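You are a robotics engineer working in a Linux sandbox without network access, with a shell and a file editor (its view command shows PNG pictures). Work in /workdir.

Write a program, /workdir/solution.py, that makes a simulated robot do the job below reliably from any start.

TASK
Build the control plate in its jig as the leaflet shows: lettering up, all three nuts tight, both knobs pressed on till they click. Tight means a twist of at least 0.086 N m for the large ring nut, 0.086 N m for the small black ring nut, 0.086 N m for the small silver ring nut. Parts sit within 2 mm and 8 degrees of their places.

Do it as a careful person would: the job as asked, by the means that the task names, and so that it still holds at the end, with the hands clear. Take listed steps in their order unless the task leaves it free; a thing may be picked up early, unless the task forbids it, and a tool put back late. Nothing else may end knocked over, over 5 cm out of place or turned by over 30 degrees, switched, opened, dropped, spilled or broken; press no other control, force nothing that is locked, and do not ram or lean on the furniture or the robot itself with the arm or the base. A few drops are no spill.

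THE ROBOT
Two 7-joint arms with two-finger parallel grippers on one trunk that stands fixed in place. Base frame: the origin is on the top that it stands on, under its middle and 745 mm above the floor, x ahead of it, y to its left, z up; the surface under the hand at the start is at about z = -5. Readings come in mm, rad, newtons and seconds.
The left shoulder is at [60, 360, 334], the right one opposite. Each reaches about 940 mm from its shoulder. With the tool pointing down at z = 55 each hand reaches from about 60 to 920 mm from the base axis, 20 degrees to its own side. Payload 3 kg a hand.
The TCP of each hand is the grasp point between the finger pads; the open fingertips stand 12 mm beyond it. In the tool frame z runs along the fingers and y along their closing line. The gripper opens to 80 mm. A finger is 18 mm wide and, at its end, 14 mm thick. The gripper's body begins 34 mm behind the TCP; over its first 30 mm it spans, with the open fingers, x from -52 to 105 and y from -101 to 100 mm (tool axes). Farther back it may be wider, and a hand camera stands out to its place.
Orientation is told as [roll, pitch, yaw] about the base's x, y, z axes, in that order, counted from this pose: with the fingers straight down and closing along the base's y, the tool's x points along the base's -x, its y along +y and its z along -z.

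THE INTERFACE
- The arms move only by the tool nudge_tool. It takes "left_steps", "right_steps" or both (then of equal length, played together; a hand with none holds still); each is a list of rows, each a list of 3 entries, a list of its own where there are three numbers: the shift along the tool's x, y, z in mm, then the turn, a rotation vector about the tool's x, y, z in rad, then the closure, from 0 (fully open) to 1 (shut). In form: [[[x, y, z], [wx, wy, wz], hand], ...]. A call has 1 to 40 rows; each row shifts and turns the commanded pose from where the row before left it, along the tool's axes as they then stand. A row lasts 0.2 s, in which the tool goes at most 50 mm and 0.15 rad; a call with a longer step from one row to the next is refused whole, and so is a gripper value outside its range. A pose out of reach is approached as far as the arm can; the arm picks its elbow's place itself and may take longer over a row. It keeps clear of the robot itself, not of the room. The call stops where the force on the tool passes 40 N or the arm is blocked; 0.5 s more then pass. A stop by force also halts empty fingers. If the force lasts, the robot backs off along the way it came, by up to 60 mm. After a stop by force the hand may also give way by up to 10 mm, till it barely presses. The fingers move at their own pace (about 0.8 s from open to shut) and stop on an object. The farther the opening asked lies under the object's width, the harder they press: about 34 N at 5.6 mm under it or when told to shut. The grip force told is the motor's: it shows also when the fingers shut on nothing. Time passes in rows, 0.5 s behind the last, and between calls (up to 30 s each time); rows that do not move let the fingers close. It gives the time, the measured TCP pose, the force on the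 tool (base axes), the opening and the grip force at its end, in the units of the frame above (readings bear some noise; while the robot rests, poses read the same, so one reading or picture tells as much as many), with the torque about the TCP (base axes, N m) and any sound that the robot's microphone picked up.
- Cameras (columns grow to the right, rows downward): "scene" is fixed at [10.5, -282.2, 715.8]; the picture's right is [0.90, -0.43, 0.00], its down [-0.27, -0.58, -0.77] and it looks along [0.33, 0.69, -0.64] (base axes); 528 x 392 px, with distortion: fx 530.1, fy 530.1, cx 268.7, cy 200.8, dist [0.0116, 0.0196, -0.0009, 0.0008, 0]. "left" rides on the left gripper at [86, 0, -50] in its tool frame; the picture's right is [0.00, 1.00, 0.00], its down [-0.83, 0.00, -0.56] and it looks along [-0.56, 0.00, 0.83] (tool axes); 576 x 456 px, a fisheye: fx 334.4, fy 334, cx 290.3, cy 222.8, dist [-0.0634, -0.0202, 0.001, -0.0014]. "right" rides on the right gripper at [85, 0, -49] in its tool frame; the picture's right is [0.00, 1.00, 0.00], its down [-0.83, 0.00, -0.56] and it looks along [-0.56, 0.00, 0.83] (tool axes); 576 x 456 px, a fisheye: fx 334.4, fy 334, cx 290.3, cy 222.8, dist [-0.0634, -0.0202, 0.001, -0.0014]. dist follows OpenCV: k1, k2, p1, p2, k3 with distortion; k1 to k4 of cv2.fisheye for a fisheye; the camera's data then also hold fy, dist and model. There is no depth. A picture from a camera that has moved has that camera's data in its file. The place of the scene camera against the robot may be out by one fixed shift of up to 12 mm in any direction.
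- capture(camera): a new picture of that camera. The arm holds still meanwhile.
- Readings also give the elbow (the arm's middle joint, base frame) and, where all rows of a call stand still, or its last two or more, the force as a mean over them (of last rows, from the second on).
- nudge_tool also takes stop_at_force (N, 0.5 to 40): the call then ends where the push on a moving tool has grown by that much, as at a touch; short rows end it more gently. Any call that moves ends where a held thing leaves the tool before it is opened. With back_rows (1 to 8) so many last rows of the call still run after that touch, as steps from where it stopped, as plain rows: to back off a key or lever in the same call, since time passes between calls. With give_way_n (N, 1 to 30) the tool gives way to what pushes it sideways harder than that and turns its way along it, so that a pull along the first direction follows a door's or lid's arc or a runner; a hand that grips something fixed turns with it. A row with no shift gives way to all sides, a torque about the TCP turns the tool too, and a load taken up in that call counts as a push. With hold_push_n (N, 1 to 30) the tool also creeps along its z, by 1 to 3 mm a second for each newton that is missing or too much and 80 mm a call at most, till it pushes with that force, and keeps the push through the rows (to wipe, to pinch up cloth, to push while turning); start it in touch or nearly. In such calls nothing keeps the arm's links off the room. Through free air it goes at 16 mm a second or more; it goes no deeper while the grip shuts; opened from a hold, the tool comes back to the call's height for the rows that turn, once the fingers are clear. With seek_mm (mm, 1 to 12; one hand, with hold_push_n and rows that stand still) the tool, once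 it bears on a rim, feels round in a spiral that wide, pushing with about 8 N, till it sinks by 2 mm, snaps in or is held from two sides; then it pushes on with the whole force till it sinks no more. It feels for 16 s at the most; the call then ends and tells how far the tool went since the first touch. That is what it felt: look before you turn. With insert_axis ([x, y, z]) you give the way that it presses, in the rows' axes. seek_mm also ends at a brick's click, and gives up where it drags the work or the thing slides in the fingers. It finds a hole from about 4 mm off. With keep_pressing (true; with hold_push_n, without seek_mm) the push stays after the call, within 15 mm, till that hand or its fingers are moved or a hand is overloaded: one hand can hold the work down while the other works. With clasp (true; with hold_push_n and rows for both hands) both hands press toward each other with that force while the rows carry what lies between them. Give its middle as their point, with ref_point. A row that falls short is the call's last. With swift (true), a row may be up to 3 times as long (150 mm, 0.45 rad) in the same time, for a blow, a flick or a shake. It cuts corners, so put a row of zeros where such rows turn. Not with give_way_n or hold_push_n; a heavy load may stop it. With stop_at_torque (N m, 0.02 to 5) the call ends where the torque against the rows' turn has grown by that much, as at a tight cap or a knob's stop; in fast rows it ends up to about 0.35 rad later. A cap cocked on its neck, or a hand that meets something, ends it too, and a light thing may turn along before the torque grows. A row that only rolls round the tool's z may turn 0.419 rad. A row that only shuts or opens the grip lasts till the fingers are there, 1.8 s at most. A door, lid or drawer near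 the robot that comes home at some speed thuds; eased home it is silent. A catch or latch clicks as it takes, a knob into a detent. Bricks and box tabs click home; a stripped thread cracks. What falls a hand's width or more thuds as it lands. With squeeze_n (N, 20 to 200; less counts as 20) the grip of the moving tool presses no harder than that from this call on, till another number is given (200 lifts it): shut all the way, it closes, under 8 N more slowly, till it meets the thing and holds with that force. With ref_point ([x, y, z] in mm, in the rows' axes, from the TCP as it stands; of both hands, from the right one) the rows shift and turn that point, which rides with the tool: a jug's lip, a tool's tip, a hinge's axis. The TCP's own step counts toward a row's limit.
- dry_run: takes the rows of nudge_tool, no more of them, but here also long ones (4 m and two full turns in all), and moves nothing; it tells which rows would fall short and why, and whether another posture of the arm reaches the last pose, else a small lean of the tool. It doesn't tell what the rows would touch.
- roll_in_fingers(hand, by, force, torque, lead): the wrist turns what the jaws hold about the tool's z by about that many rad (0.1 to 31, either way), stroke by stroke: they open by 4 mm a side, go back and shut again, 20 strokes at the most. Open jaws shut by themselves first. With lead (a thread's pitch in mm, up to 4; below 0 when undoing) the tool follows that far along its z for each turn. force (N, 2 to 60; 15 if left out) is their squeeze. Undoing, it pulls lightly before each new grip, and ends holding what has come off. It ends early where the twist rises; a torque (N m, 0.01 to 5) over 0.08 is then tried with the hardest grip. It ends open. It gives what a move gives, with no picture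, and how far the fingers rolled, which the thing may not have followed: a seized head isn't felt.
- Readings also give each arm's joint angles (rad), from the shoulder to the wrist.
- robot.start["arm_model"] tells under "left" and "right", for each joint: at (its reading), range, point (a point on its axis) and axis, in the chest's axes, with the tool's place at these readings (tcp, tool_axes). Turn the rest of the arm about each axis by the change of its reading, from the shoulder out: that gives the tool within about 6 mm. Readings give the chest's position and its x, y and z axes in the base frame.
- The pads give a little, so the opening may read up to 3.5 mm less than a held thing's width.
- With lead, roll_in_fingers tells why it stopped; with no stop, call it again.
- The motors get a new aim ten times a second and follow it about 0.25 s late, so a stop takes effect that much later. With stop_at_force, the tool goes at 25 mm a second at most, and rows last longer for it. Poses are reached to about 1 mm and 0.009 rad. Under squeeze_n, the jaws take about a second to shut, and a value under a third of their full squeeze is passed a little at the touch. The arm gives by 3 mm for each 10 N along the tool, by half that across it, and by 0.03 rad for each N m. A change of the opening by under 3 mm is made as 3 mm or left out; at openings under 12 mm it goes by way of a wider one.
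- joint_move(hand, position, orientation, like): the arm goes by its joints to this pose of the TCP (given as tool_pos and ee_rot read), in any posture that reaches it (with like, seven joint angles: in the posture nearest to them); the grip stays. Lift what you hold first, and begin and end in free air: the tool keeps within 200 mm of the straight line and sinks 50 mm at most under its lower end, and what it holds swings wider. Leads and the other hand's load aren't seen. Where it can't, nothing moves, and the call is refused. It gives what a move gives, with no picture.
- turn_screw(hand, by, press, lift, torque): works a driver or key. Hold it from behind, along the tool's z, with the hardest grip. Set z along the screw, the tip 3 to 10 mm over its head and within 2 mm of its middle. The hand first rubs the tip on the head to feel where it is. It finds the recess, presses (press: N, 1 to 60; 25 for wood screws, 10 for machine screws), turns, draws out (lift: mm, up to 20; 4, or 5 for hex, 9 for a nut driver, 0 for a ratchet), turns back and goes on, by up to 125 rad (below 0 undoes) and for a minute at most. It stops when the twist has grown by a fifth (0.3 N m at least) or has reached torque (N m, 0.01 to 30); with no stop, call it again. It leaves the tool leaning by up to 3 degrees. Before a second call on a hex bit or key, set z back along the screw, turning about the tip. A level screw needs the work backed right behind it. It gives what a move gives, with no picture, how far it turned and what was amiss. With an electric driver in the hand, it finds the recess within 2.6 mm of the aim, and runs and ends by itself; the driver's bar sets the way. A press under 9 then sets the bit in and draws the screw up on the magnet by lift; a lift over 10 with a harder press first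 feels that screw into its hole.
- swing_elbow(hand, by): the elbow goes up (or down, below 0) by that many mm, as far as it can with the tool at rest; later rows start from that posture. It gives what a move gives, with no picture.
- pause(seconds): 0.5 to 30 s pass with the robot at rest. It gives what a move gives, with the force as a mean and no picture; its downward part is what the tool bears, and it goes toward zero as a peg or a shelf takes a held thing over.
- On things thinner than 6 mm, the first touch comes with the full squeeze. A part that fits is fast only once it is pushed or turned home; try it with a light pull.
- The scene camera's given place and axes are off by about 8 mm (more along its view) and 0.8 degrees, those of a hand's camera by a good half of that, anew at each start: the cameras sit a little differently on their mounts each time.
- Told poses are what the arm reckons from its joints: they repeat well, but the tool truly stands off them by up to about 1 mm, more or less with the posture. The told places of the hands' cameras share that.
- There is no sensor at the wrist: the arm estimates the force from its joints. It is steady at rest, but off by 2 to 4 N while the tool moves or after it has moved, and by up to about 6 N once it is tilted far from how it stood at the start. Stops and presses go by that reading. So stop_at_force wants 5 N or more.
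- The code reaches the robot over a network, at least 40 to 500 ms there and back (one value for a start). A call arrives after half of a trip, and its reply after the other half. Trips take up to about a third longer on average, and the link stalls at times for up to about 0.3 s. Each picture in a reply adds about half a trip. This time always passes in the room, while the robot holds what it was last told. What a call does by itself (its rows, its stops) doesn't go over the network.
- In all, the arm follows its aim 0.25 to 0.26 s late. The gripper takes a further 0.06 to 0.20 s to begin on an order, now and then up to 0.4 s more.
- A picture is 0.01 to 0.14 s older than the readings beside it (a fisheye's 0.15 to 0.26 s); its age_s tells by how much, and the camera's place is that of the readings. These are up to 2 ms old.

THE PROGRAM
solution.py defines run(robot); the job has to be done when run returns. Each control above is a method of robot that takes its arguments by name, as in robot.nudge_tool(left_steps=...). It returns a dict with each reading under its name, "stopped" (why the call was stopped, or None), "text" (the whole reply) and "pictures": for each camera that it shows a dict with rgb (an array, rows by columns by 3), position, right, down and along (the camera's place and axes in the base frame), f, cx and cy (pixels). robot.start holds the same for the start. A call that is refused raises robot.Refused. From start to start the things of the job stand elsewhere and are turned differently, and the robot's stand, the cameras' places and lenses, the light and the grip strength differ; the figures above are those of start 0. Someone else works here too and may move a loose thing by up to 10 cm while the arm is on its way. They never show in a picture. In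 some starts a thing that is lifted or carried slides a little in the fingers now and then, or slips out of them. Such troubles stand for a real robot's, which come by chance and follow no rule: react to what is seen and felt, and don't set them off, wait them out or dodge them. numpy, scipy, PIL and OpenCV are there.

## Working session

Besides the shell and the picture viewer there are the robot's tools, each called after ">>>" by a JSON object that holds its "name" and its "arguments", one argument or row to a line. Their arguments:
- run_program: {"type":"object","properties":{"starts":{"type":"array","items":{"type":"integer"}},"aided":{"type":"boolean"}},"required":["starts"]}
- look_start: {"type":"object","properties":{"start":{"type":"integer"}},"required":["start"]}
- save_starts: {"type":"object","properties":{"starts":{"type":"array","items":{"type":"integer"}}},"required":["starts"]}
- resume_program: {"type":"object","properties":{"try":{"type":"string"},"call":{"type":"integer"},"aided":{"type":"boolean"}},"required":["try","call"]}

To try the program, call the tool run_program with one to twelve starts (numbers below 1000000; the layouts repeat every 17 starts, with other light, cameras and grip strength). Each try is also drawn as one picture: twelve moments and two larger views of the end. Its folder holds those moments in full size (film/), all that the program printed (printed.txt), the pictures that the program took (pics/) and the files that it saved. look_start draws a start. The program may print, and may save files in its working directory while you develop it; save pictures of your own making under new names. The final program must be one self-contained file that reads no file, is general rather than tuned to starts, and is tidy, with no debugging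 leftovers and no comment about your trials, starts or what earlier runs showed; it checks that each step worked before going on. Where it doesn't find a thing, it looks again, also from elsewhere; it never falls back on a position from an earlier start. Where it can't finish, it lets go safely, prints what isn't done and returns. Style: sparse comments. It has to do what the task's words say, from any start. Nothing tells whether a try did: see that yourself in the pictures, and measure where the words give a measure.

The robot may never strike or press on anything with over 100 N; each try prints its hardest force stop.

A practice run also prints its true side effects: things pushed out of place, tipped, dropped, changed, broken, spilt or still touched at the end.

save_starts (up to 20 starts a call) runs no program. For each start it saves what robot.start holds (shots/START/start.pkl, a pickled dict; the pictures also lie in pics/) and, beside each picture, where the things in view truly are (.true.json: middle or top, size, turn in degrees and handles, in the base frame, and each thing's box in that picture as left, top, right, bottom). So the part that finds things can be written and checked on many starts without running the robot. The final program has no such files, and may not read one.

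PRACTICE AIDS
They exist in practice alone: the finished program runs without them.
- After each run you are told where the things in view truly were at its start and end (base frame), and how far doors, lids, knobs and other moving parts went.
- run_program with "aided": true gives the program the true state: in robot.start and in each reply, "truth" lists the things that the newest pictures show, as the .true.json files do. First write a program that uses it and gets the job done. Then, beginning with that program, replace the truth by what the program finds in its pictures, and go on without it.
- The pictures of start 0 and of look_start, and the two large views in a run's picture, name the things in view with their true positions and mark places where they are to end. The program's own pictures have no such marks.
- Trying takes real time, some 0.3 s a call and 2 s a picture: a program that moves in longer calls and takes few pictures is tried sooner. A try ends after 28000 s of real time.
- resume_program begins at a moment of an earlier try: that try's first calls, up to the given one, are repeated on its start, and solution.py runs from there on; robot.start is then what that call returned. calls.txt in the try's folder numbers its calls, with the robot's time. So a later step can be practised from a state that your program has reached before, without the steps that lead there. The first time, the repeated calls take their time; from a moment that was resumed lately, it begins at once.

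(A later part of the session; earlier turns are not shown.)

```bash
cd /workdir && cat d.sh r.sh lq.sh lg.sh; cat dev/spy.py; cat dev/off.py; cat dev/fake.py; cat dev/all.sh; cat dev/vh.py; nproc; ls runs | tail -20
```

```text
cd /workdir; cat src/p?.py dev/spy.py $1 > solution.py; python3 -m py_compile solution.py
# r.sh RUN N BUILT [PROUD] [extra.py]: builds a resuming solution.py with the state inlined
cd /workdir; python3 - "$@" <<'P'
import sys,pickle,numpy as np
run,n,built=sys.argv[1],int(sys.argv[2]),int(sys.argv[3]); proud=sys.argv[4] if len(sys.argv)>4 else 'None'
blob=open('/workdir/runs/%s/s%03d.pkl'%(run,n),'rb').read()
s=open('dev/resume.py').read().replace("pickle.load(open('/workdir/runs/%s/s%03d.pkl'%(run,n),'rb'))","pickle.loads(%r)"%blob)
open('tmp/res.py','w').write(s+"resume(0,0,%d,%s)\n"%(built,proud)+(open(sys.argv[5]).read() if len(sys.argv)>5 else ''))
P
sh d.sh tmp/res.py
# compact log: lq.sh RUN FROM TO [WIDTH]
sh /workdir/lr.sh $1 $2 $3 900 | sed -E "s/J \{\[[^]]*\],\}/J/; s/ T -?[0-9.]+ w/ w/; s/left hand //g; s/would fall short: row [0-9,]* //; s/the arm would //; s/no clear posture reaches the last pose from here/no posture/; s/it does with the tool turned by/turn/; s/ rad about the base axes//; s/ TRUE.*//; s/ T \[.*//" | cut -c1-${4:-260}
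sed -E "s/'like': \[[^]]*\],? ?//; s/'orientation': \[[^]]*\]//; s/'position': //; s/nudge_tool/N/; s/joint_move/J/; s/'stop_at_force'/sf/; s/stopped in row ([0-9]+) \(left hand\): the force on the tool changed by as much as was asked.*/TOUCH \1/; s/, /,/g" /workdir/runs/$1/log.txt | grep -v "capture"

import pickle, time
np.set_printoptions(precision=3,suppress=True,linewidth=200)
class Spy:
    def __init__(s,robot):
        s.r=robot; s.start=robot.start; s.Refused=robot.Refused; s.n=0; s.f=open('log.txt','w'); s.last=robot.start; s.meta={0:s.slim(robot.start)}; s.T={}
        s.tr(robot.start); s.t0=time.time()
    def slim(s,r): return {k:v for k,v in r.items() if k.startswith('left_') or k in('truth','time_s')}
    def tr(s,r):
        for t in r.get('truth') or []: s.T[t['name']]=t
    def log(s,*a): builtins.print(*a,file=s.f,flush=True)
    def __getattr__(s,name):
        def call(**k):
            d={a:(np.round(b,3).tolist() if a not in('hand','camera') and not isinstance(b,bool) else b) for a,b in k.items() if not a.endswith('steps') and a!='hand'}
            for a in k:
                if a.endswith('steps'): d[a[0]]=(len(k[a]),np.sum([r[0] for r in k[a]],0).round(1).tolist(),np.sum([r[1] for r in k[a]],0).round(3).tolist(),round(k[a][-1][2],2))
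            try: r=getattr(s.r,name)(**k)
            except s.r.Refused as e:
                s.log('   REFUSED',name,d,e,'from',s.last['left_joint angles']); raise
            s.n+=1; s.tr(r)
            if name=='dry_run':
                if 'short' in r['text']: s.log(s.n,'dry',d,r['text'])
            elif name=='capture':
                s.meta[s.n]=dict(s.slim(s.last),truth=r.get('truth')); s.log(s.n,'capture',d)
                pickle.dump(dict(s.meta[s.n],pictures=r['pictures']),open('c%03d.pkl'%s.n,'wb'))
            else:
                s.last=r
                extra=[l for l in r['text'].split('\n') if not l.startswith(('left_','right_','chest','time_s','left joints allow','right joints allow'))]
                s.log(s.n,name,d,'->t',r['time_s'],'p',r['left_tool_pos'],r['left_ee_rot'],'F',r['left_ft_force'],'T',r['left_ft_torque'][2],'w',r['left_opening'],r['left_finger_force'],'q',np.round(r['left_joint angles'],2).tolist(),*extra)
            return r
        return call
TN={'toggle switch':'toggle switch','blue pot':'blue volume pot','green pot':'green tone pot','plate':'brass control plate','large nut':'large ring nut','black nut':'small black ring nut','silver nut':'small silver ring nut','black knob':'black dome knob','cream knob':'cream dome knob'}
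def true_jig(T):
    j=T['alloy jig']; return Pose([*j['centre'][:2],j['foot_top_z'][0]],rz(np.radians(j['yaw'])))
def true_foot(T):
    l=T['control plate leaflet']; return Pose([*l['centre'][:2],l['foot_top_z'][0]],rz(np.radians(l['yaw'])))@Pose([0,-97,0])
def true_pose(T,part):
    t=T[TN[part.name]]; P=Pose([*t['centre'][:2],t['foot_top_z'][0]],rz(np.radians(t['yaw'])))
    return P@Pose([0,3.2,0]) if part.kind=='pot' else P

import builtins
def pd(A,B): d=A.inv@B; return np.r_[d.p,np.degrees(rotvec(d.R))].round(1).tolist()
def desc(P):
    R=P.R; lean=np.degrees(np.arctan2(R[2,0],-R[2,2])); yaw=np.degrees(np.arctan2(-R[0,1],R[1,1])); return '(%.0f %.0f %.0f y%.0f l%.0f)'%(*P.p,yaw,lean)
SPY=[None]; JOB=[None]; EV=[]
def L(*a): SPY[0].log('   ##',*a)
def print(*a): builtins.print('[%d]'%SPY[0].n,*a); L('PRINT',*a)
def pk(P): return None if P is None else (P.p,P.R)
def hook(cls,name,after):
    f=getattr(cls,name); static=isinstance(cls.__dict__.get(name),staticmethod)
    def g(*a,**k):
        r=f(*a,**k)
        try: after(r,*a)
        except Exception as e: L('HOOK FAILED',name,repr(e))
        return r
    setattr(cls,name,staticmethod(g) if static else g)
def tr(part):
    t=SPY[0].T.get(TN[part.name]); return '' if t is None else 'TRUE %s y%s t%s %s'%(t['centre'],t['yaw'],t['tilt'],t['foot_top_z'])
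def state(job):
    if job.jig is not None: pickle.dump(dict(cal=[pk(m) for m in (job.eye.told_mount,job.eye.mount,job.jig,job.foot)],parts=[pk(p.pose) for p in job.parts],proud=[p.proud for p in job.parts],gain=job.eye.gain),open('s%03d.pkl'%SPY[0].n,'wb'))
def _look(v,eye): v.n=SPY[0].n
hook(Eye,'look',_look)
def _cal(r,eye,views,jigs):
    L('cal',np.round(r,2),(eye.mount.p-eye.told_mount.p).round(1),rotvec(eye.mount.R@eye.told_mount.R.T)); pickle.dump([pk(m) for m in (eye.told_mount,eye.mount,fit(views[1],JIG,jigs[1],LEVEL)[0])],open('cal.pkl','wb'))
hook(Eye,'calibrate',_cal)
def _plan(t,job,part,*a):
    state(job); L('PLAN',part.name,*([None] if t is None else ['cost %.1f w %.1f dare %d'%(t.cost,t.grip.width,job.room.daring),t.grip.tool.p.round(),desc(part.pose@t.grip.tool),desc(job.jig@t.goal@t.grip.tool),t.final,t.goal.p.round(),'tilt %.0f'%np.degrees(t.goal.tilt)]))
hook(Job,'next_transfer',_plan)
hook(Bench,'resolve',lambda r,job,views,part,near: L('resolve',[v.n for v in views],'%.2f'%r[1],r[0].p.round(1),'tilt %.0f'%np.degrees(r[0].tilt)))
_fit=fit; FITS=[]
def fit(view,shape,pose,spread,*a,**k):
    P,s=_fit(view,shape,pose,spread,*a,**k); FITS.append(round(s,2)); return P,s
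def _bel(r,job,view,part,pose,score,*a):
    L('seen' if r else 'NOTSEEN',part.name,'c%d'%view.n,round(score,2),pose.p.round(1),'yaw %.1f tilt %.1f'%(np.degrees(pose.yaw),np.degrees(pose.tilt)),tr(part)); EV.append(('seen',view.n,part.name,pk(pose),score,r))
hook(Job,'accept',_bel)
hook(Bench,'over_seat',lambda r,job,view,part: L('over_seat',part.name,'score %.2f proud %.1f'%r[1:]))
def _ih(r,job,view,part,tool): L('in hand',part.name,pd(tool,r),FITS[-4:],tr(part)); EV.append(('hand',view.n,part.name,pk(tool),pk(r)))
hook(Job,'in_hand',_ih)
LJ=[None]
hook(Bench,'refit_jig',lambda r,job,*a: (L('jig',pd(job.jig,r),FITS[-1]),LJ.__setitem__(0,r)))
hook(Job,'put',lambda r,job,part,t,tool: L('put',part.name,pd(LJ[0]@t.goal if t.final else job.jig@t.goal,job.arm.pose@r.inv)))
hook(Job,'build',lambda r,job,part: r and (L('BUILT',part.name,tr(part)),state(job)))
hook(Job,'__init__',lambda r,job,robot: JOB.__setitem__(0,job))
_run=run
def run(robot):
    SPY[0]=Spy(robot)
    try: _run(SPY[0])
    finally: pickle.dump(EV,open('ev.pkl','wb'))
    JOB[0].eye.look(); print('real %.0f s'%(time.time()-SPY[0].t0))
import pickle,glob,sys,re,os,time
sys.path.insert(0,'/workdir/dev')
from mont import mont
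for f in sorted(glob.glob('/workdir/src/p*.py')): exec(compile(open(f).read(),f,'exec'))
np.set_printoptions(precision=3,suppress=True,linewidth=200)
def ld(run,n): return pickle.load(open(f'/workdir/runs/{run}/c{n:03d}.pkl','rb'))
def caps(run): return sorted(int(f[-7:-4]) for f in glob.glob(f'/workdir/runs/{run}/c???.pkl'))
def campose(p): return Pose(p['position'],Rotation.from_matrix(np.array([p['right'],p['down'],p['along']]).T).as_matrix())
def told_mount(run):
    M=[told_pose(d,'left').inv@campose(d['pictures']['left']) for d in (ld(run,n) for n in caps(run)[:20]) if 'left' in d['pictures']]
    return Pose(np.mean([m.p for m in M],0),Rotation.from_matrix([m.R for m in M]).mean().as_matrix()),M
def draw(view,items,crop=None,k=3,gamma=.7):
    """items: list of point arrays in camera frame"""
    uvs=[view.pixels(p) for p in items]
    if crop is None:
        a=np.vstack(uvs); lo=np.maximum(a.min(0)-15,0).astype(int); hi=np.minimum(a.max(0)+15,[576,456]).astype(int)
    else: lo,hi=np.array(crop[:2]),np.array(crop[2:])
    im=view.rgb[lo[1]:hi[1],lo[0]:hi[0],::-1]; im=(255*np.clip(im/255.,0,1)**gamma).astype('uint8')
    if k>20: k=k/max(im.shape[:2])
    im=cv2.resize(im,None,fx=k,fy=k,interpolation=cv2.INTER_CUBIC)
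    for uv,c in zip(uvs,[(255,0,255),(255,255,0),(0,0,255),(0,255,0)]*5):
        for u in (uv-lo+.5)*k-.5: cv2.circle(im,(int(round(u[0])),int(round(u[1]))),1,c,-1)
    return im
def views(run,ns):
    M,_=told_mount(run); x=pickle.load(open('/workdir/tmp/ba.pkl','rb'))[run]; m=M.moved(x[:3],x[3:6])
    out=[]
    for n in ns:
        d=ld(run,n); p=d['pictures']['left']; out.append(View(p,campose(p)@M.inv,m,d['left_opening']))
    return out
def tpose(run,name,n=3):
    t={t['name']:t for t in ld(run,n)['truth']}[name]
    return Pose([*t['centre'][:2],t['foot_top_z'][0]],rz(np.radians(t['yaw'])))
def plane(view,pose,u,v,ur,vr,k=12,gamma=.55,o=(0,0,0)):
    U=np.arange(ur[0],ur[1],1/k); V=np.arange(vr[1],vr[0],-1/k)
    P=U[None,:,None]*np.array(u)+V[:,None,None]*np.array(v)+o
    im=view.sample(view.project(pose(P)))[:,:,::-1]; im=np.ascontiguousarray((255*np.clip(im/255,0,1)**gamma).astype('uint8'))
    for a in range(int(np.ceil(ur[0]/5))*5,ur[1],5):
        cv2.putText(im,str(a),(int((a-ur[0])*k),12),0,.4,(255,255,0))
        for b in range(int(np.ceil(vr[0]/5))*5,vr[1],5): cv2.drawMarker(im,(int((a-ur[0])*k),int((vr[1]-b)*k)),(255,0,255),0,5)
    for b in range(int(np.ceil(vr[0]/5))*5,vr[1],5): cv2.putText(im,str(b),(0,int((vr[1]-b)*k)),0,.4,(255,255,0))
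    return im
_views=views
def views(run,ns):
    f=f'/workdir/runs/{run}/cal.pkl'
    if not os.path.exists(f): return _views(run,ns)
    M,m=[Pose(*a) for a in pickle.load(open(f,'rb'))[:2]]; out=[]
    for n in ns:
        d=ld(run,n); p=d['pictures']['left']; out.append(View(p,campose(p)@M.inv,m,d['left_opening']))
    return out
def jigof(run): return Pose(*pickle.load(open(f'/workdir/runs/{run}/cal.pkl','rb'))[2])
def raw(run,n,crop=(0,0,576,456),k=1,gamma=.7):
    im=list(ld(run,n)['pictures'].values())[0]['rgb'][crop[1]:crop[3],crop[0]:crop[2],::-1]
    return cv2.resize((255*(im/255.)**gamma).astype('uint8'),None,fx=k,fy=k,interpolation=cv2.INTER_CUBIC)
def events(run): return pickle.load(open(f'/workdir/runs/{run}/ev.pkl','rb'))
PARTS={p.name:p for p in kit()}
def overlay(view,shape,pose,k=450,pad=15):
    seen=view.camera.inv@pose; pts=seen(visible(shape)(view,seen)[0])
    a=view.pixels(pts); lo=np.maximum(a.min(0)-pad,0).astype(int); hi=np.minimum(a.max(0)+pad,[576,456]).astype(int)
    return draw(view,[pts],crop=[*lo,*hi],k=k)
def bench(run,n):
    fs=sorted(glob.glob(f'/workdir/runs/{run}/s???.pkl')); f=[x for x in fs if int(x[-7:-4])<=n] or fs[:1]
    s=pickle.load(open(f[-1],'rb')); b=Bench(); b.set_jig(Pose(*s['cal'][2])); b.set_leaflet(Pose(*s['cal'][3]))
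    for p,q in zip(b.parts,s['parts']): b.set_part(p,q and Pose(*q))
    return b
import os; os.environ['OMP_NUM_THREADS']='1'; os.environ['OPENBLAS_NUM_THREADS']='1'
exec(open('/workdir/dev/off.py').read())
from cam import truth,start
exec(open('/workdir/dev/tru.py').read())
def desc(P):
    R=P.R; lean=np.degrees(np.arctan2(R[2,0],-R[2,2])); yaw=np.degrees(np.arctan2(-R[0,1],R[1,1])); return '(%.0f %.0f %.0f y%.0f l%.0f)'%(*P.p,yaw,lean)
V=int(os.environ.get('V',0))
class Fake:
    class Refused(Exception): pass
    def __init__(s,q):
        s.q=np.array(q); s.w=80.; s.hold=0; s.heard=''; s.reset(); s.start=s.reply()
    def reset(s): s.n=dict(N=0,J=0,Jrad=0,JL=0); s.worst=np.array([99.,99.])
    def reply(s,stopped=None):
        P=tool_at(s.q); h,s.heard=s.heard,''
        return {'left_tool_pos':P.p,'left_ee_rot':Rotation.from_matrix(P.R@downward(0)).as_euler('xyz'),'left_joint angles':s.q,'left_opening':s.w,'stopped':stopped,'heard':h}
    def sim(s,rows):
        a=b=tool_at(s.q)
        for r in rows: b=b@Pose(r[0],rot(r[1]))
        return drift(s.q[None],a,b)
    def dry_run(s,left_steps): return {'text':'ok' if s.sim(left_steps)[1][0] else 'fall short'}
    def track(s,Q): s.worst=np.minimum(s.worst,[self_clearance(Q).min(),s.room.arm_clearance(Q).min()])
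    def nudge_tool(s,left_steps,stop_at_force=None,hold_push_n=0,**k):
        rows=left_steps[:-3] if stop_at_force==6 and s.job.goalz is not None and (tool_at(s.sim(left_steps)[0][-1][0]).p[2]<s.job.goalz+1) else left_steps
        p,ok=s.sim(rows); s.q=p[-1][0]; s.track(np.vstack(p)); s.n['N']+=1
        s.w=max(80*(1-left_steps[-1][2]),s.hold if k.get('squeeze_n',25)==25 and left_steps[-1][2]==1 and s.w>1 else 0)
        if hold_push_n>10: s.heard='snap'
        if V: print('  N',desc(tool_at(s.q)),s.q.round(2),self_clearance(s.q[None]).round(),s.worst.round())
        return s.reply('touch' if rows is not left_steps else None)
    def joint_move(s,like,**k):
        d=np.abs(s.q-like).max(); s.track(np.linspace(s.q,like,9)); s.q=np.array(like); s.n['J']+=1; s.n['Jrad']+=d; s.n['JL']+=d*(len(s.job.arm.load)>0)
        if V: print('  J',desc(tool_at(s.q)),s.q.round(2),self_clearance(s.q[None]).round(),s.worst.round())
        return s.reply()
    def roll_in_fingers(s,by,**k):
        r=min(by,s.left); s.left-=r; return dict(s.reply('twist' if r<by else None),**{'fingers rolled':r})
class E_:
    def __init__(s,robot,arm): s.arm=arm
    def look(s): v=copy(s); v.tool=s.arm.pose; return v
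Eye=E_
class FJ(Job):
    goalz=None
    def refine(s,v,part,pose): return pose,1
    def accept(s,v,part,pose,score,enough=None): s.set_part(part,pose); return True
    def in_hand(s,v,part,tool): return tool
    def refit_jig(s,*a): return s.jig
    def over_seat(s,v,part):
        pr=s.robot.left/2/PI*.75 if part.kind=='nut' else 0; return (s.jig@part.seat).raised(pr),1,pr
    def search(s,part): s.set_part(part,s.was)
    def pick(s,part,t):
        s.was=part.pose; s.robot.hold=t.grip.width-.5; s.robot.left=38; s.txt+=' | c%.0f/%.0f/%.0f w%.0f %s>%s%s'%(t.cost,s.planner(part).access(part.pose,t.grip,LIFT),s.planner(part).access(s.jig@t.goal,t.grip,t.height),t.grip.width,desc(part.pose@t.grip.tool),desc(s.jig@t.goal@t.grip.tool),'' if t.final else ' STAGE')
        if V: print(s.txt)
        super().pick(part,t); s.goalz=(s.jig@t.goal@t.grip.tool).p[2]-3; return t.grip.tool
def make(n,seed=0):
    T=truth(n); rng=np.random.default_rng(seed); r=Fake(start(n)['left_joint angles']); b=FJ(r); r.room=b.room; r.job=b
    D=Pose(rng.uniform(-1,1,3)*[3,3,5]*(seed>0)); J=D@true_jig(T); b.set_jig(J); b.set_leaflet(D@true_foot(T))
    for p in b.parts:
        P=J@p.home if p.home else D@true_pose(T,p)
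        if p.kind=='pot':
            P.p[2]=J.p[2]-(14 if P.p[2]<J.p[2]-7 else 0)
            if T[TN[p.name]]['tilt']>45: P=Pose([*T[TN[p.name]]['centre'][:2],P.p[2]],rz(.05 if n==5 else .3))@p.rest(ry(PI/2)@rz(0 if n==5 else PI))
        b.set_part(p,P)
    return b
def go(b,todo=None):
    r=b.robot
    for step,p in todo or [(b.secure,p) for p in b.parts[1:3]]+[(b.build,p) for p in b.parts]:
        t0=time.time(); r.reset(); b.txt=''
        try: b.persist(step,p)
        except Trouble as e: print('FAILED',e); b.set_part(p,b.jig@p.seat)
        if b.txt: print('%-13s %3.0fs N%d J%d %.1f L%.1f'%(p.name,time.time()-t0,*r.n.values()),r.worst.round(),b.txt,flush=True)
if __name__=='__main__':
    for a in sys.argv[1:]:
        print('== layout',a); go(make(*map(int,a.split('.'))))
# all.sh LAYOUTS...
cd /workdir; rm -f tmp/f_*.txt; echo "$@" | tr ' ' '\n' | xargs -P2 -I{} sh -c 'python3 dev/fake.py {} > tmp/f_{}.txt 2>&1'
for n in "$@"; do cat tmp/f_$n.txt; done > tmp/fall.txt
exec(open('/workdir/dev/off.py').read())
run=sys.argv[1]; lo,hi=int(sys.argv[2]),int(sys.argv[3]); ims=[]
for e in events(run):
    if not lo<=e[1]<=hi: continue
    v=views(run,[e[1]])[0]; P=v.tool@Pose(*e[4]).inv if e[0]=='hand' else Pose(*e[3])
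    try: im=overlay(v,PARTS[e[2]].shape,P,400,45)
    except Exception: im=raw(run,e[1],k=.7)
    cv2.putText(im,'%s %d %s'%(e[0],e[1],'' if e[0]=='hand' else '%.2f %d'%(e[4],e[5])),(3,14),0,.5,(0,255,255)); ims.append(im)
mont(ims,int(sys.argv[4]) if len(sys.argv)>4 else 4)
2
026_start23
026_start24
026_start25
026_start26
026_start30
027_start17
027_start18
027_start21
027_start22
027_start24
027_start25
027_start26
027_start30
028_start0
030_start14
030_start15
030_start18
030_start22
030_start24
030_start25
```

```bash
cd /workdir && for r in 22 24 25 15; do echo "=== $r"; sh lg.sh 030_start$r | grep -anE "PLAN|PRINT|BUILT" | sed -E 's/ TRUE.*//' | cut -c1-170; done
```

```text
=== 22
23:   ## PLAN toggle switch cost 8.3 w 11.3 dare 0 [ 2.  2. 40.] (166 616 50 y-38 l50) (239 430 60 y-38 l50) True [-52.   0.  10.] tilt 0
60:   ## PRINT Trying again: the toggle switch did not stay where it was put.
71:   ## PLAN toggle switch cost 2.2 w 16.5 dare 0 [-0. -1. 28.] (226 428 56 y179 l-10) (229 581 37 y-173 l-10) False [-200.   10.    0.] tilt 0
78:   ## PRINT Trying again: the toggle switch is not where it was.
89:   ## BUILT toggle switch
90:   ## PLAN blue pot cost 4.8 w 17.6 dare 0 [-0.  1. 28.] (320 273 38 y-26 l-10) (243 381 47 y-173 l-10) True [ 0.  0. 10.] tilt 0
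105:   ## PRINT Trying again: a straight move is out of reach.
106:   ## PLAN blue pot cost 6.7 w 17.6 dare 0 [ 0.  0. 28.] (321 272 38 y-26 l0) (242 381 47 y-173 l0) True [ 0.  0. 10.] tilt 0
138:   ## BUILT blue pot
139:   ## PLAN green pot cost 0.8 w 7.8 dare 0 [-6.  0. 36.] (379 565 11 y-0 l0) (231 574 24 y-23 l0) False [-211.  -19.    9.] tilt 90
168:   ## PRINT Trying again: a part slipped in the fingers.
201:   ## PRINT Stopped: the green pot is nowhere to be seen. Not fitted: green pot,plate,large nut,black nut,silver nut,black knob,cream knob.
203:   ## PRINT real 558 s
=== 24
26:   ## PLAN toggle switch cost 7.5 w 11.3 dare 0 [ 0.  0. 38.] (192 628 44 y78 l0) (251 438 54 y78 l0) True [-52.   0.  10.] tilt 0
53:   ## BUILT toggle switch
54:   ## PLAN blue pot cost 6.7 w 7.8 dare 0 [ 3. -3. 40.] (125 510 32 y30 l55) (243 622 45 y-72 l55) False [-240.    0.    0.] tilt 0
81:   ## PLAN blue pot cost 8.3 w 7.8 dare 0 [ 0.  0. 38.] (241 626 44 y109 l0) (254 386 54 y48 l0) True [ 0.  0. 10.] tilt 0
115:   ## BUILT blue pot
116:   ## PLAN green pot cost 7.2 w 7.8 dare 0 [-2. -2. 40.] (141 236 32 y-63 l50) (264 183 46 y-72 l50) False [200.   0.   0.] tilt 0
138:   ## PLAN green pot cost 4.5 w 17.6 dare 0 [ 0.  0. 28.] (262 192 32 y-26 l-0) (256 334 44 y-177 l-0) True [52.  0. 10.] tilt 0
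176:   ## BUILT green pot
177:   ## PLAN plate cost 11.6 w 35.8 dare 0 [-54.   0.   7.] (292 641 20 y93 l0) (251 440 47 y93 l0) True [ 0.  0. 35.] tilt 0
215:   ## PRINT Trying again: the jig is not where it was.
225:   ## PLAN plate cost 11.5 w 35.8 dare 0 [-54.   0.   7.] (291 641 19 y93 l-0) (251 440 47 y93 l0) True [ 0.  0. 35.] tilt 0
264:   ## PRINT Trying again: the jig is not where it was.
274:   ## PLAN plate cost 11.5 w 35.8 dare 0 [-54.   0.   7.] (290 641 19 y93 l-0) (251 440 47 y93 l0) True [ 0.  0. 35.] tilt 0
311:   ## PRINT Trying again: the jig is not where it was.
323:   ## PLAN plate cost 11.6 w 35.8 dare 0 [-54.   0.   7.] (291 641 20 y93 l-0) (251 440 47 y93 l0) True [ 0.  0. 35.] tilt 0
357:   ## PRINT Trying again: the jig is not where it was.
369:   ## PLAN plate cost 11.7 w 35.8 dare 0 [-54.   0.   7.] (290 642 20 y93 l-0) (251 440 47 y93 l0) True [ 0.  0. 35.] tilt 0
399:   ## BUILT plate
400:   ## PLAN large nut cost 16.3 w 18.3 dare 0 [ 0.  0. 13.] (216 244 26 y168 l0) (251 438 55 y-87 l-0) True [-52.   0.  37.] tilt 0
462:   ## PRINT Trying again: a straight move fell short.
484:   ## PRINT Trying again: a straight move is out of reach.
505:   ## BUILT large nut
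506:   ## PLAN black nut cost 26.7 w 14.3 dare 0 [ 0.  0. 13.] (218 192 26 y-102 l-0) (254 386 55 y-117 l-0) True [ 0.  0. 37.] tilt 0
574:   ## PRINT Trying again: a straight move is out of reach.
599:   ## PRINT Trying again: a straight move is out of reach.
612:   ## PRINT Trying again: a straight move is out of reach.
624:   ## PRINT Trying again: a straight move is out of reach.
636:   ## PRINT Trying again: a straight move is out of reach.
648:   ## PRINT Trying again: a straight move is out of reach.
661:   ## PRINT Trying again: a straight move is out of reach.
674:   ## PRINT Trying again: a straight move is out of reach.
686:   ## PRINT Trying again: a straight move is out of reach.
698:   ## PRINT Trying again: a straight move is out of reach.
710:   ## PRINT Trying again: a straight move is out of reach.
722:   ## PRINT Trying again: a straight move is out of reach.
734:   ## PRINT Trying again: a straight move is out of reach.
746:   ## PRINT Trying again: a straight move is out of reach.
747:   ## PRINT Stopped: the black nut could not be fitted. Not fitted: black nut,silver nut,black knob,cream knob.
755:   ## PRINT real 1556 s
=== 25
21:   ## PLAN toggle switch cost 6.3 w 13.0 dare 0 [ 0.  0. 28.] (210 607 36 y93 l-0) (270 417 46 y93 l-0) True [-52.   0.  10.] tilt 0
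55:   ## BUILT toggle switch
56:   ## PLAN blue pot cost 16.5 w 6.0 dare 0 [ 1. -2. 47.] (129 447 41 y39 l60) (262 602 56 y-57 l60) False [-240.    0.    0.] tilt 0
64:   ## PRINT Trying again: the blue pot is not where it was.
65:   ## PLAN blue pot cost 14.9 w 6.0 dare 0 [ 2. -2. 47.] (130 448 42 y36 l63) (275 563 56 y-42 l63) False [-200.   10.    0.] tilt 0
70:   ## PRINT Trying again: the blue pot is not where it was.
71:   ## PLAN blue pot cost 17.1 w 6.0 dare 0 [ 2. -1. 47.] (129 448 42 y48 l60) (262 602 56 y-57 l60) False [-240.    0.    0.] tilt 0
76:   ## PRINT Trying again: a straight move is out of reach.
77:   ## PLAN blue pot cost 27.6 w 6.0 dare 7 [ 1. -3. 47.] (131 446 42 y5 l63) (263 602 56 y-42 l63) False [-240.    0.    0.] tilt 0
90:   ## PRINT Trying again: a straight move is out of reach.
99:   ## PLAN blue pot cost 21.8 w 6.0 dare 7 [ 1. -2. 47.] (129 446 42 y19 l60) (262 602 56 y-57 l60) False [-240.    0.    0.] tilt 0
113:   ## PRINT Trying again: a straight move is out of reach.
121:   ## PRINT Trying again: the hand cannot get at the blue pot.
122:   ## PLAN blue pot cost 17.7 w 6.0 dare 0 [ 2. -1. 47.] (129 448 42 y50 l60) (262 602 56 y-57 l60) False [-240.    0.    0.] tilt 0
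128:   ## PRINT Trying again: a straight move is out of reach.
129:   ## PLAN blue pot cost 27.6 w 6.0 dare 7 [ 1. -3. 47.] (130 446 42 y6 l63) (263 602 56 y-42 l63) False [-240.    0.    0.] tilt 0
141:   ## PRINT Trying again: a straight move is out of reach.
149:   ## PRINT Trying again: the hand cannot get at the blue pot.
150:   ## PLAN blue pot cost 17.0 w 6.0 dare 7 [ 3. -2. 47.] (129 448 42 y50 l62) (223 601 56 y-27 l63) False [-240.  -40.    0.] tilt 0
170:   ## PLAN blue pot cost -0.2 w 17.6 dare 0 [ 0.  0. 28.] (220 602 37 y94 l0) (272 565 36 y93 l-0) False [-200.   10.    0.] tilt 0
193:   ## PLAN blue pot cost 3.1 w 17.6 dare 0 [ 0.  0. 28.] (272 566 37 y-88 l-0) (273 365 46 y-177 l0) True [ 0.  0. 10.] tilt 0
204:   ## PRINT Trying again: a straight move is out of reach.
205:   ## PLAN blue pot cost 4.6 w 7.8 dare 0 [ 0.  0. 38.] (272 566 47 y-73 l-0) (273 365 56 y-162 l0) True [ 0.  0. 10.] tilt 0
244:   ## BUILT blue pot
245:   ## PLAN green pot cost 2.9 w 17.6 dare 0 [ 0.  0. 28.] (344 385 37 y-92 l-0) (276 313 46 y-177 l0) True [52.  0. 10.] tilt 0
273:   ## BUILT green pot
274:   ## PLAN plate cost 5.6 w 35.8 dare 0 [44.  0.  7.] (315 522 22 y93 l-0) (275 321 50 y93 l-0) True [ 0.  0. 35.] tilt 0
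304:   ## BUILT plate
305:   ## PLAN large nut cost 8.6 w 18.3 dare 0 [ 0.  0. 13.] (236 222 28 y-87 l0) (270 417 58 y-117 l0) True [-52.   0.  37.] tilt 0
367:   ## PRINT Trying again: a straight move fell short.
383:   ## PRINT Trying again: a straight move fell short.
398:   ## PRINT Trying again: a straight move fell short.
414:   ## PRINT Trying again: a straight move fell short.
530:   ## BUILT large nut
531:   ## PLAN black nut cost 9.4 w 14.3 dare 0 [ 0.  0. 13.] (238 170 28 y-162 l0) (273 365 58 y-132 l0) True [ 0.  0. 37.] tilt 0
573:   ## PRINT Trying again: a straight move fell short.
588:   ## PRINT Trying again: a straight move fell short.
603:   ## PRINT Trying again: a straight move fell short.
710:   ## BUILT black nut
711:   ## PLAN silver nut cost 7.0 w 14.3 dare 0 [ 0.  0. 13.] (241 119 28 y-162 l0) (276 313 58 y-147 l0) True [52.  0. 37.] tilt 0
756:   ## PRINT Trying again: a straight move fell short.
770:   ## PRINT Trying again: a straight move fell short.
881:   ## BUILT silver nut
882:   ## PLAN black knob cost 2.8 w 19.5 dare 0 [ 0.  0. 15.] (322 197 30 y153 l-0) (273 365 68 y153 l-0) True [ 0.  0. 44.] tilt 0
919:   ## BUILT black knob
920:   ## PLAN cream knob cost 2.0 w 19.5 dare 0 [ 0.  0. 15.] (325 141 30 y-162 l0) (276 313 68 y-162 l0) True [52.  0. 44.] tilt 0
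957:   ## PRINT Trying again: a straight move fell short.
958:   ## BUILT cream knob
963:   ## PRINT real 2118 s
=== 15
21:   ## PLAN toggle switch cost 6.2 w 13.0 dare 0 [ 0.  0. 28.] (216 616 41 y90 l-0) (266 423 51 y90 l-0) True [-52.   0.  10.] tilt 0
50:   ## BUILT toggle switch
51:   ## PLAN blue pot cost 7.4 w 7.8 dare 0 [ 1. -3. 40.] (196 419 53 y35 l50) (269 609 54 y-45 l50) False [-240.    0.    0.] tilt 0
59:   ## PRINT Trying again: the blue pot is not where it was.
60:   ## PLAN blue pot cost 9.8 w 7.8 dare 0 [-1.  2. 41.] (194 418 54 y-138 l-40) (267 372 64 y-150 l-40) True [ 0.  0. 10.] tilt 0
68:   ## PRINT Trying again: the blue pot is not where it was.
69:   ## PLAN blue pot cost 10.4 w 7.8 dare 0 [ 3.  2. 40.] (191 417 54 y50 l50) (267 368 64 y-60 l50) True [ 0.  0. 10.] tilt 0
77:   ## PRINT Trying again: the blue pot is not where it was.
78:   ## PLAN blue pot cost 9.0 w 7.8 dare 0 [-2.  3. 40.] (196 419 54 y33 l50) (268 373 64 y30 l50) True [ 0.  0. 10.] tilt 0
123:   ## PRINT Trying again: the blue pot does not go into its place.
133:   ## PLAN blue pot cost 6.9 w 7.8 dare 0 [ 0.  0. 38.] (216 515 51 y-4 l0) (265 371 61 y-135 l0) True [ 0.  0. 10.] tilt 0
178:   ## BUILT blue pot
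179:   ## PLAN green pot cost 6.2 w 7.8 dare 0 [-1.  1. 39.] (397 431 38 y-35 l-10) (266 320 62 y-135 l-10) True [52.  0. 10.] tilt 0
207:   ## BUILT green pot
208:   ## PLAN plate cost 7.6 w 35.8 dare 0 [-44.   0.   7.] (317 614 27 y90 l-0) (266 415 55 y90 l-0) True [ 0.  0. 35.] tilt 0
238:   ## BUILT plate
239:   ## PLAN large nut cost 9.8 w 18.3 dare 0 [ 0.  0. 13.] (220 231 33 y165 l-0) (266 423 63 y-120 l0) True [-52.   0.  37.] tilt 0
299:   ## PRINT Trying again: a straight move is out of reach.
322:   ## PRINT Trying again: a straight move is out of reach.
343:   ## BUILT large nut
344:   ## PLAN black nut cost 15.8 w 14.3 dare 0 [ 0.  0. 13.] (220 179 33 y-105 l0) (265 371 63 y-105 l0) True [ 0.  0. 37.] tilt 0
407:   ## PRINT Trying again: a straight move fell short.
427:   ## PRINT Trying again: a straight move is out of reach.
455:   ## PRINT Trying again: a straight move is out of reach.
478:   ## PRINT Trying again: a straight move fell short.
493:   ## PRINT Trying again: a straight move is out of reach.
505:   ## PRINT Trying again: a straight move is out of reach.
518:   ## PRINT Trying again: a straight move is out of reach.
532:   ## PRINT Trying again: a straight move fell short.
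555:   ## PRINT Trying again: a straight move is out of reach.
568:   ## PRINT Trying again: a straight move is out of reach.
587:   ## PRINT Trying again: a straight move fell short.
609:   ## PRINT Trying again: a straight move is out of reach.
621:   ## PRINT Trying again: a straight move is out of reach.
685:   ## PRINT Trying again: a straight move fell short.
686:   ## PRINT Stopped: the black nut could not be fitted. Not fitted: black nut,silver nut,black knob,cream knob.
693:   ## PRINT real 1326 s
```

```bash
cd /workdir && cat lr.sh; sh lg.sh 030_start24 | sed -n '400,600p' | sed -E "s/J \{\[[^]]*\],\}/J/; s/ T -?[0-9.]+ w/ w/; s/left hand //g; s/would fall short: row [0-9,]* //; s/the arm would //; s/no clear posture reaches the last pose from here/no posture/; s/it does with the tool turned by/turn/; s/ rad about the base axes//; s/ TRUE.*//; s/ T \[.*//" | cut -c1-250 | sed -n '38,110p'
```

```text
# lr.sh RUN FROM TO [WIDTH]
sh /workdir/lg.sh $1 | sed -E "s/'squeeze_n'/sq/; s/'l': //; s/ TRUE/ T/; s/->t [0-9.]+ //; s/,\[-?0\.0[0-9]*,-?0\.0[0-9]*,-?0\.0[0-9]*\],/,/; s/; the commanded pose is now the measured one//; s/\(1 is at the shoulder\)//; s/left hand //" | sed -E "s/ ?head pan,tilt: \[[^]]*\]//; s/np.float64//g" | awk -v a=$2 -v b=$3 '/^[0-9]/{n=$1} n>=a&&n<=b' | cut -c1-${4:-300}
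   ## seen large nut c559 0.74 [251.9 437.3  47.4] yaw -87.7 tilt 0.1
560 N {'squeeze_n': 200,'l': (2,[0,0,0],[0,0,0],0.61)} ->t 1046.4 p [251.8,437.2,80.5] [-0.002,0.0,2.557] F [1.2,-0.3,0.9] w 31.3 0.1 q [-1.54,0.29,1.46,2.92,2.13,-0.34,0.31]
562 N {sf: 12,'l': (2,[0.0,-0.0,-7.0],[0.0,0.0,0.0],0.61)} ->t 1048.7 p [251.9,437.6,87.7] [-0.004,0.002,2.559] F [2.1,1.6,0.1] w 31.3 0.0 q [-1.64,0.31,1.55,2.91,2.17,-0.38,0.26]
564 N {sf: 12,'l': (4,[0.0,0.1,0.1],[-0.001,-0.001,-0.43],0.61)} ->t 1050.6 p [252.4,437.0,87.4] [-0.001,0.0,2.99] F [1.8,1.4,0.0] w 31.3 0.1 q [-1.56,0.24,1.44,2.88,2.33,-0.34,0.52]
566 N {sf: 12,'l': (4,[-0.2,-0.1,-0.0],[0.0,-0.0,-0.43],0.61)} ->t 1052.4 p [251.6,436.8,87.3] [-0.003,0.0,-2.866] F [2.6,-0.2,0.2] w 31.3 0.0 q [-1.47,0.2,1.32,2.85,2.47,-0.31,0.77]
568 N {sf: 12,'l': (4,[0.2,-0.1,-0.1],[-0.001,-0.0,-0.432],0.61)} ->t 1054.3 p [251.7,437.2,87.2] [-0.005,0.0,-2.428] F [2.8,1.5,0.2] w 31.3 0.0 q [-1.36,0.16,1.18,2.82,2.59,-0.3,1.06]
570 N {sf: 12,'l': (4,[0.1,0.0,-0.1],[-0.002,-0.001,-0.429],0.61)} ->t 1056.1 p [251.8,437.3,87.4] [0.001,0.002,-2.002] F [0.7,0.6,1.9] w 31.3 0.1 q [-1.28,0.14,1.05,2.81,2.7,-0.29,1.33]
572 N {sf: 12,'l': (4,[0.0,0.0,-0.0],[0.0,-0.001,-0.431],0.61)} ->t 1058.0 p [251.3,437.1,87.3] [0.0,0.0,-1.571] F [1.6,1.7,-0.2] w 31.3 0.0 q [-1.16,0.12,0.91,2.8,2.78,-0.28,1.66]
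574 N {sf: 12,'l': (2,[0.1,0.2,5.0],[-0.0,0.0,-0.0],0.61)} ->t 1059.5 p [252.0,437.0,82.9] [0.0,0.0,-1.575] F [1.3,0.3,1.1] w 31.3 0.1 q [-1.11,0.14,0.87,2.8,2.73,-0.27,1.73]
   ## jig [0.4,0.9,-0.2,-0.0,-0.0,-0.2] 0.94
   ## over_seat large nut score 0.81 proud 5.3
   ## seen large nut c575 0.81 [252.2 437.6  47.6] yaw -87.4 tilt 0.2
577 N {sf: 12,'l': (1,[0.4,0.3,-0.0],[0.0,0.0,-0.002],0.61)} ->t 1061.5 p [252.0,436.9,82.8] [0.0,0.0,-1.575] F [1.3,0.1,1.1] w 31.3 0.0 q [-1.1,0.14,0.87,2.8,2.73,-0.27,1.73]
579 N {sf: 7,'l': (19,[0.3,0.1,22.1],[0.0,0.0,-0.002],0.61)} ->t 1066.3 p [252.1,437.3,59.6] [0.0,-0.002,-1.565] F [2.7,1.2,0.1] w 31.3 0.1 q [-0.78,0.2,0.62,2.82,2.5,-0.19,2.04]
580 N {'squeeze_n': 25,'l': (2,[0,0,0],[0,0,0],1.0)} ->t 1068.6 p [252.0,437.3,59.7] [0.0,0.0,-1.567] F [2.7,1.2,0.2] w 18.3 19.3 q [-0.78,0.2,0.62,2.82,2.5,-0.19,2.04]
581 N {'hold_push_n': 4,'ref_point': [0,0,0],'l': (11,[0,0,0],[0.0,0.0,2.2],1.0)} ->t 1071.6 p [251.8,437.7,59.2] [0.003,0.002,2.513] F [1.7,-0.1,3.5] w 18.3 20.0 q [-1.26,0.26,1.21,2.97,1.87,-0.26,0.57]
582 N {'squeeze_n': 200,'l': (2,[0,0,0],[0,0,0],0.61)} ->t 1073.0 p [252.6,437.0,59.2] [0.003,0.002,2.517] F [1.1,1.7,-0.5] w 31.3 0.1 q [-1.25,0.26,1.21,2.97,1.88,-0.26,0.57]
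584 N {sf: 12,'l': (17,[0.0,0.0,0.0],[0.004,0.002,-2.198],0.61)} ->t 1077.4 p [252.0,437.2,59.3] [0.005,0.002,-1.564] F [1.9,1.7,0.2] w 31.3 0.0 q [-0.72,0.19,0.54,2.82,2.56,-0.18,1.97]
585 roll_in_fingers {'by': 16.0,'force': 15,'torque': 0.12,'lead': 0.75} ->t 1128.2 p [251.8,437.1,61.1] [0.0,0.01,1.276] F [1.5,0.3,0.3] w 28.4 0.0 q [-1.4,0.33,1.33,2.98,1.81,-0.32,-0.63] fingers rolled: 16.005 strokes: 6
587 N {sf: 12,'l': (3,[-0.1,-0.0,-2.7],[-0.002,-0.0,0.356],0.65)} ->t 1130.0 p [251.8,437.1,64.3] [-0.003,0.007,0.922] F [2.6,1.8,0.2] w 28.4 0.0 q [-1.39,0.31,1.33,2.96,1.9,-0.31,-1.06]
589 N {sf: 12,'l': (2,[-0.0,-0.0,-1.2],[-0.001,0.0,0.178],0.65)} ->t 1131.5 p [251.6,436.8,64.9] [-0.003,0.007,0.742] F [3.4,1.1,0.0] w 28.4 0.1 q [-1.39,0.3,1.32,2.96,1.93,-0.31,-1.28]
591 N {sf: 12,'l': (1,[-0.1,0.0,-0.3],[-0.0,0.0,0.045],0.65)} ->t 1132.8 p [251.7,437.4,65.5] [-0.003,0.007,0.698] F [2.6,0.3,0.1] w 28.4 0.0 q [-1.38,0.3,1.31,2.95,1.96,-0.3,-1.36]
593 N {sf: 12,'l': (1,[-0.0,-0.1,-0.3],[-0.0,0.001,0.045],0.65)} ->t 1134.0 p [251.8,437.4,65.5] [-0.003,0.007,0.651] F [1.6,1.3,-0.2] w 28.4 0.0 q [-1.39,0.3,1.32,2.95,1.94,-0.31,-1.39]
595 N {sf: 12,'l': (1,[-0.0,-0.0,-0.4],[-0.0,0.0,0.044],0.65)} ->t 1135.2 p [251.9,437.4,66.0] [-0.004,0.007,0.611] F [3.1,1.3,-0.4] w 28.4 0.0 q [-1.43,0.33,1.36,2.96,1.9,-0.33,-1.39]
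597 N {sf: 12,'l': (1,[0.0,-0.1,-0.4],[-0.001,0.001,0.045],0.65)} ->t 1136.5 p [251.9,437.4,66.2] [-0.004,0.007,0.611] F [3.1,1.3,-0.2] w 28.4 0.1 q [-1.43,0.33,1.36,2.96,1.9,-0.33,-1.39]
   ## PRINT Trying again: a straight move fell short.
598 N {'squeeze_n': 200,'l': (2,[0,0,0],[0,0,0],0.61)} ->t 1138.0 p [251.9,437.3,66.1] [-0.004,0.007,0.611] F [3.1,1.3,-0.2] w 31.3 0.2 q [-1.42,0.33,1.35,2.96,1.9,-0.33,-1.39]
600 N {sf: 12,'l': (8,[0.2,-0.1,-31.7],[0.0,0.0,0.0],0.61)} ->t 1141.1 p [252.3,437.3,98.6] [-0.003,0.005,0.611] F [1.7,1.0,1.2] w 31.3 0.2 q [-1.74,0.32,1.63,2.89,2.27,-0.42,-1.82]
601 J ->t 1143.8 p [250.6,437.2,96.2] [0.019,0.005,1.635] F [0.9,-0.1,1.0] w 31.3 0.0 q [-1.67,0.28,1.53,2.86,2.36,-0.4,-0.9]
602 J ->t 1145.9 p [251.8,438.3,95.8] [0.023,-0.019,2.662] F [1.4,1.0,-0.9] w 31.3 0.0 q [-1.59,0.25,1.42,2.83,2.46,-0.39,-0.01]
603 J ->t 1148.1 p [257.2,440.7,95.8] [-0.003,-0.021,-2.597] F [1.9,2.2,0.7] w 31.3 0.1 q [-1.51,0.21,1.31,2.8,2.56,-0.37,0.89]
604 J ->t 1150.2 p [266.2,442.7,97.7] [-0.003,-0.001,-1.571] F [1.6,1.3,0.5] w 31.3 0.2 q [-1.38,0.16,1.15,2.76,2.7,-0.35,1.75]
606 N {sf: 12,'l': (4,[-5.4,-13.9,-0.0],[-0.001,0.0,-0.0],0.61)} ->t 1152.0 p [252.4,438.1,97.7] [-0.002,-0.002,-1.574] F [1.4,0.6,-1.5] w 31.3 0.0 q [-1.47,0.12,1.21,2.8,2.77,-0.32,1.66]
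608 N {sf: 12,'l': (4,[-0.2,-0.1,15.1],[-0.001,0.001,-0.001],0.61)} ->t 1153.9 p [252.4,437.2,82.5] [0.002,0.0,-1.571] F [3.4,0.6,0.8] w 31.3 0.1 q [-1.24,0.16,1.05,2.82,2.6,-0.28,1.9]
   ## jig [0.2,1.0,0.1,-0.0,-0.0,-0.2] 0.94
   ## over_seat large nut score 0.79 proud 3.2
   ## seen large nut c609 0.79 [252.2 437.7  45.7] yaw -87.4 tilt 0.1
611 N {sf: 12,'l': (1,[0.3,-0.1,1.9],[0.001,0.0,-0.0],0.61)} ->t 1155.8 p [252.0,437.8,80.9] [0.002,0.0,-1.573] F [2.4,1.1,0.1] w 31.3 0.0 q [-1.22,0.17,1.03,2.82,2.58,-0.27,1.92]
613 N {sf: 7,'l': (19,[-0.0,0.1,22.1],[0.001,0.0,-0.001],0.61)} ->t 1160.6 p [252.3,438.0,57.7] [0.002,0.002,-1.571] F [2.4,-0.4,2.5] w 31.3 0.1 q [-0.77,0.2,0.62,2.83,2.46,-0.18,2.09]
614 roll_in_fingers {'by': 16.0,'force': 15,'torque': 0.12,'lead': 0.75} ->t 1212.3 p [251.7,437.8,61.2] [-0.005,0.007,1.277] F [4.3,-0.8,1.1] w 29.3 0.0 q [-1.42,0.34,1.35,3.0,1.76,-0.33,-0.58] fingers rolled: 16.005 strokes: 6
616 N {sf: 12,'l': (3,[-0.0,-0.1,-2.4],[-0.001,0.001,0.356],0.63)} ->t 1214.0 p [251.9,438.3,63.5] [-0.004,0.005,0.92] F [3.0,1.4,-1.2] w 29.3 0.0 q [-1.4,0.32,1.34,2.97,1.86,-0.32,-1.03]
618 N {sf: 12,'l': (2,[0.1,-0.1,-1.2],[-0.0,0.0,0.178],0.63)} ->t 1215.5 p [252.0,437.9,64.6] [-0.005,0.006,0.747] F [1.7,2.0,1.8] w 29.3 0.0 q [-1.39,0.3,1.32,2.96,1.92,-0.3,-1.27]
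620 N {sf: 12,'l': (1,[0.0,-0.0,-0.3],[-0.0,-0.0,0.045],0.63)} ->t 1216.8 p [251.8,437.9,65.1] [-0.003,0.007,0.702] F [1.9,0.1,0.4] w 29.3 0.1 q [-1.4,0.31,1.33,2.96,1.92,-0.31,-1.31]
622 N {sf: 12,'l': (1,[0.0,-0.0,-0.3],[0.001,-0.001,0.046],0.63)} ->t 1218.1 p [251.9,438.0,65.1] [-0.004,0.005,0.655] F [3.0,2.8,1.6] w 29.3 0.1 q [-1.41,0.32,1.34,2.96,1.9,-0.32,-1.34]
624 N {sf: 12,'l': (1,[0.1,-0.0,-0.4],[0.0,-0.0,0.045],0.63)} ->t 1219.4 p [252.1,438.1,65.1] [-0.003,0.005,0.624] F [2.4,0.0,0.6] w 29.3 0.1 q [-1.42,0.32,1.35,2.96,1.89,-0.32,-1.36]
625 dry {'l': (1,[0.2,-0.1,-0.6],[0.001,-0.0,0.051],0.63)} (row 1: meet the robot's body; short by 1.0 mm and 0.052 rad; no posture; turn [-0.262,0.052,0.0])
626 dry {'l': (1,[0.2,-0.1,-0.6],[0.001,-0.0,0.051],0.63)} (row 1: meet the robot's body; short by 1.0 mm and 0.052 rad; no posture; turn [-0.262,0.052,0.0])
   ## PRINT Trying again: a straight move is out of reach.
627 N {'squeeze_n': 200,'l': (2,[0,0,0],[0,0,0],0.61)} ->t 1221.5 p [252.0,438.1,65.1] [-0.004,0.005,0.626] F [2.4,0.0,0.6] w 32.5 0.1 q [-1.42,0.32,1.35,2.96,1.89,-0.32,-1.36]
629 N {sf: 12,'l': (9,[0.2,-0.1,-32.7],[0.0,0.0,0.0],0.61)} ->t 1224.8 p [251.6,438.4,98.4] [-0.004,0.004,0.626] F [1.3,-0.1,-0.1] w 32.5 0.0 q [-1.76,0.32,1.63,2.89,2.27,-0.41,-1.81]
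630 J ->t 1227.7 p [286.8,452.7,113.2] [-0.046,-0.031,1.845] F [3.3,0.0,-2.0] w 32.5 0.0 q [-1.7,0.25,1.56,2.78,2.39,-0.43,-0.74]
631 J ->t 1230.0 p [325.7,466.5,132.9] [-0.099,0.078,3.058] F [1.6,-0.4,-0.3] w 32.5 0.1 q [-1.6,0.15,1.44,2.65,2.57,-0.43,0.26]
632 J ->t 1232.0 p [295.9,454.9,113.3] [-0.005,0.056,-2.402] F [2.1,0.5,1.1] w 32.5 0.0 q [-1.49,0.16,1.29,2.71,2.62,-0.39,1.01]
633 J ->t 1233.9 p [266.1,443.4,97.5] [-0.002,-0.002,-1.569] F [2.4,0.9,1.2] w 32.5 0.2 q [-1.27,0.14,1.0,2.75,2.79,-0.34,1.64]
635 N {sf: 12,'l': (4,[-5.6,-13.9,-0.1],[-0.001,0.001,0.001],0.61)} ->t 1235.8 p [251.8,437.9,97.3] [-0.002,0.0,-1.572] F [0.5,2.6,0.2] w 32.5 0.0 q [-1.34,0.1,1.05,2.79,2.87,-0.32,1.54]
636 J ->t 1236.8 p [252.0,438.1,97.4] [0.0,0.0,-1.572] F [1.4,2.2,-0.5] w 32.5 0.1 q [-1.44,0.11,1.18,2.79,2.81,-0.32,1.62]
638 N {sf: 12,'l': (5,[-0.2,0.2,16.8],[-0.0,-0.0,-0.001],0.61)} ->t 1238.8 p [252.0,438.2,80.7] [-0.002,-0.002,-1.572] F [2.3,1.0,1.0] w 32.5 0.1 q [-1.2,0.17,1.0,2.82,2.61,-0.27,1.88]
   ## jig [0.3,0.9,-0.0,-0.0,-0.0,-0.2] 0.94
   ## over_seat large nut score 0.87 proud 1.3
   ## seen large nut c639 0.87 [252.2 437.7  43.7] yaw -87.4 tilt 0.1
641 N {sf: 12,'l': (1,[-0.2,0.1,2.0],[-0.001,0.001,-0.0],0.61)} ->t 1240.8 p [252.0,438.2,78.6] [-0.002,-0.002,-1.572] F [2.3,2.5,0.0] w 32.5 0.0 q [-1.17,0.17,0.98,2.82,2.59,-0.27,1.91]
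643 N {sf: 7,'l': (18,[-0.2,0.1,21.5],[-0.001,0.001,-0.0],0.61)} ->t 1245.4 p [252.2,437.5,57.3] [-0.002,-0.002,-1.572] F [1.8,1.7,0.0] w 32.5 0.0 q [-0.77,0.21,0.62,2.83,2.45,-0.19,2.09]
644 roll_in_fingers {'by': 14.662,'force': 15,'torque': 0.12,'lead': 0.75} ->t 1262.3 p [252.2,437.6,57.8] [0.002,0.003,-2.948] F [2.6,1.0,-1.5] w 29.6 0.0 q [-1.02,0.21,0.96,2.92,2.08,-0.2,1.18] fingers rolled: 1.902 strokes: 3 stopped: the twist at
645 roll_in_fingers {'by': 1.5,'force': 15,'torque': 0.12,'lead': 0.75} ->t 1274.4 p [252.4,437.8,57.7] [0.002,0.004,-3.033] F [1.5,0.7,-0.7] w 28.7 0.0 q [-1.03,0.21,0.98,2.93,2.05,-0.2,1.12] fingers rolled: 0.035 strokes: 2 stopped: the twist at th
647 N {sf: 12,'l': (12,[-0.2,-0.0,-21.0],[0.005,-0.002,-1.462],0.64)} ->t 1277.8 p [252.7,438.0,79.6] [0.002,0.002,-1.566] F [2.5,0.2,-0.7] w 28.7 0.1 q [-1.04,0.15,0.81,2.8,2.71,-0.26,1.76]
   ## jig [0.8,0.6,-0.2,-0.0,-0.0,-0.4] 0.92
   ## over_seat large nut score 0.83 proud 0.7
   ## seen large nut c648 0.83 [252.  437.2  43. ] yaw -87.5 tilt 0.2
   ## BUILT large nut
   ## PLAN black nut cost 26.7 w 14.3 dare 0 [ 0.  0. 13.] (218 192 26 y-102 l-0) (254 386 55 y-117 l-0) True [ 0.  0. 37.] tilt 0
650 N {sf: 12,'l': (5,[0.0,0.0,-18.7],[0.0,0.0,0.0],0.64)} ->t 1285.3 p [252.5,437.7,97.7] [0.0,0.002,-1.569] F [1.6,1.6,0.3] w 28.7 0.2 q [-1.32,0.09,1.03,2.79,2.88,-0.32,1.53]
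651 J ->t 1286.5 p [252.5,437.8,97.6] [0.0,0.0,-1.569] F [1.6,1.4,0.4] w 28.7 0.1 q [-1.43,0.11,1.17,2.79,2.81,-0.32,1.62]
653 N {sf: 12,'l': (4,[5.6,13.8,-0.1],[-0.001,0.0,-0.0],0.64)} ->t 1288.3 p [266.0,443.6,97.6] [0.0,0.0,-1.569] F [3.2,2.3,0.5] w 28.7 0.0 q [-1.35,0.15,1.1,2.76,2.73,-0.34,1.71]
```

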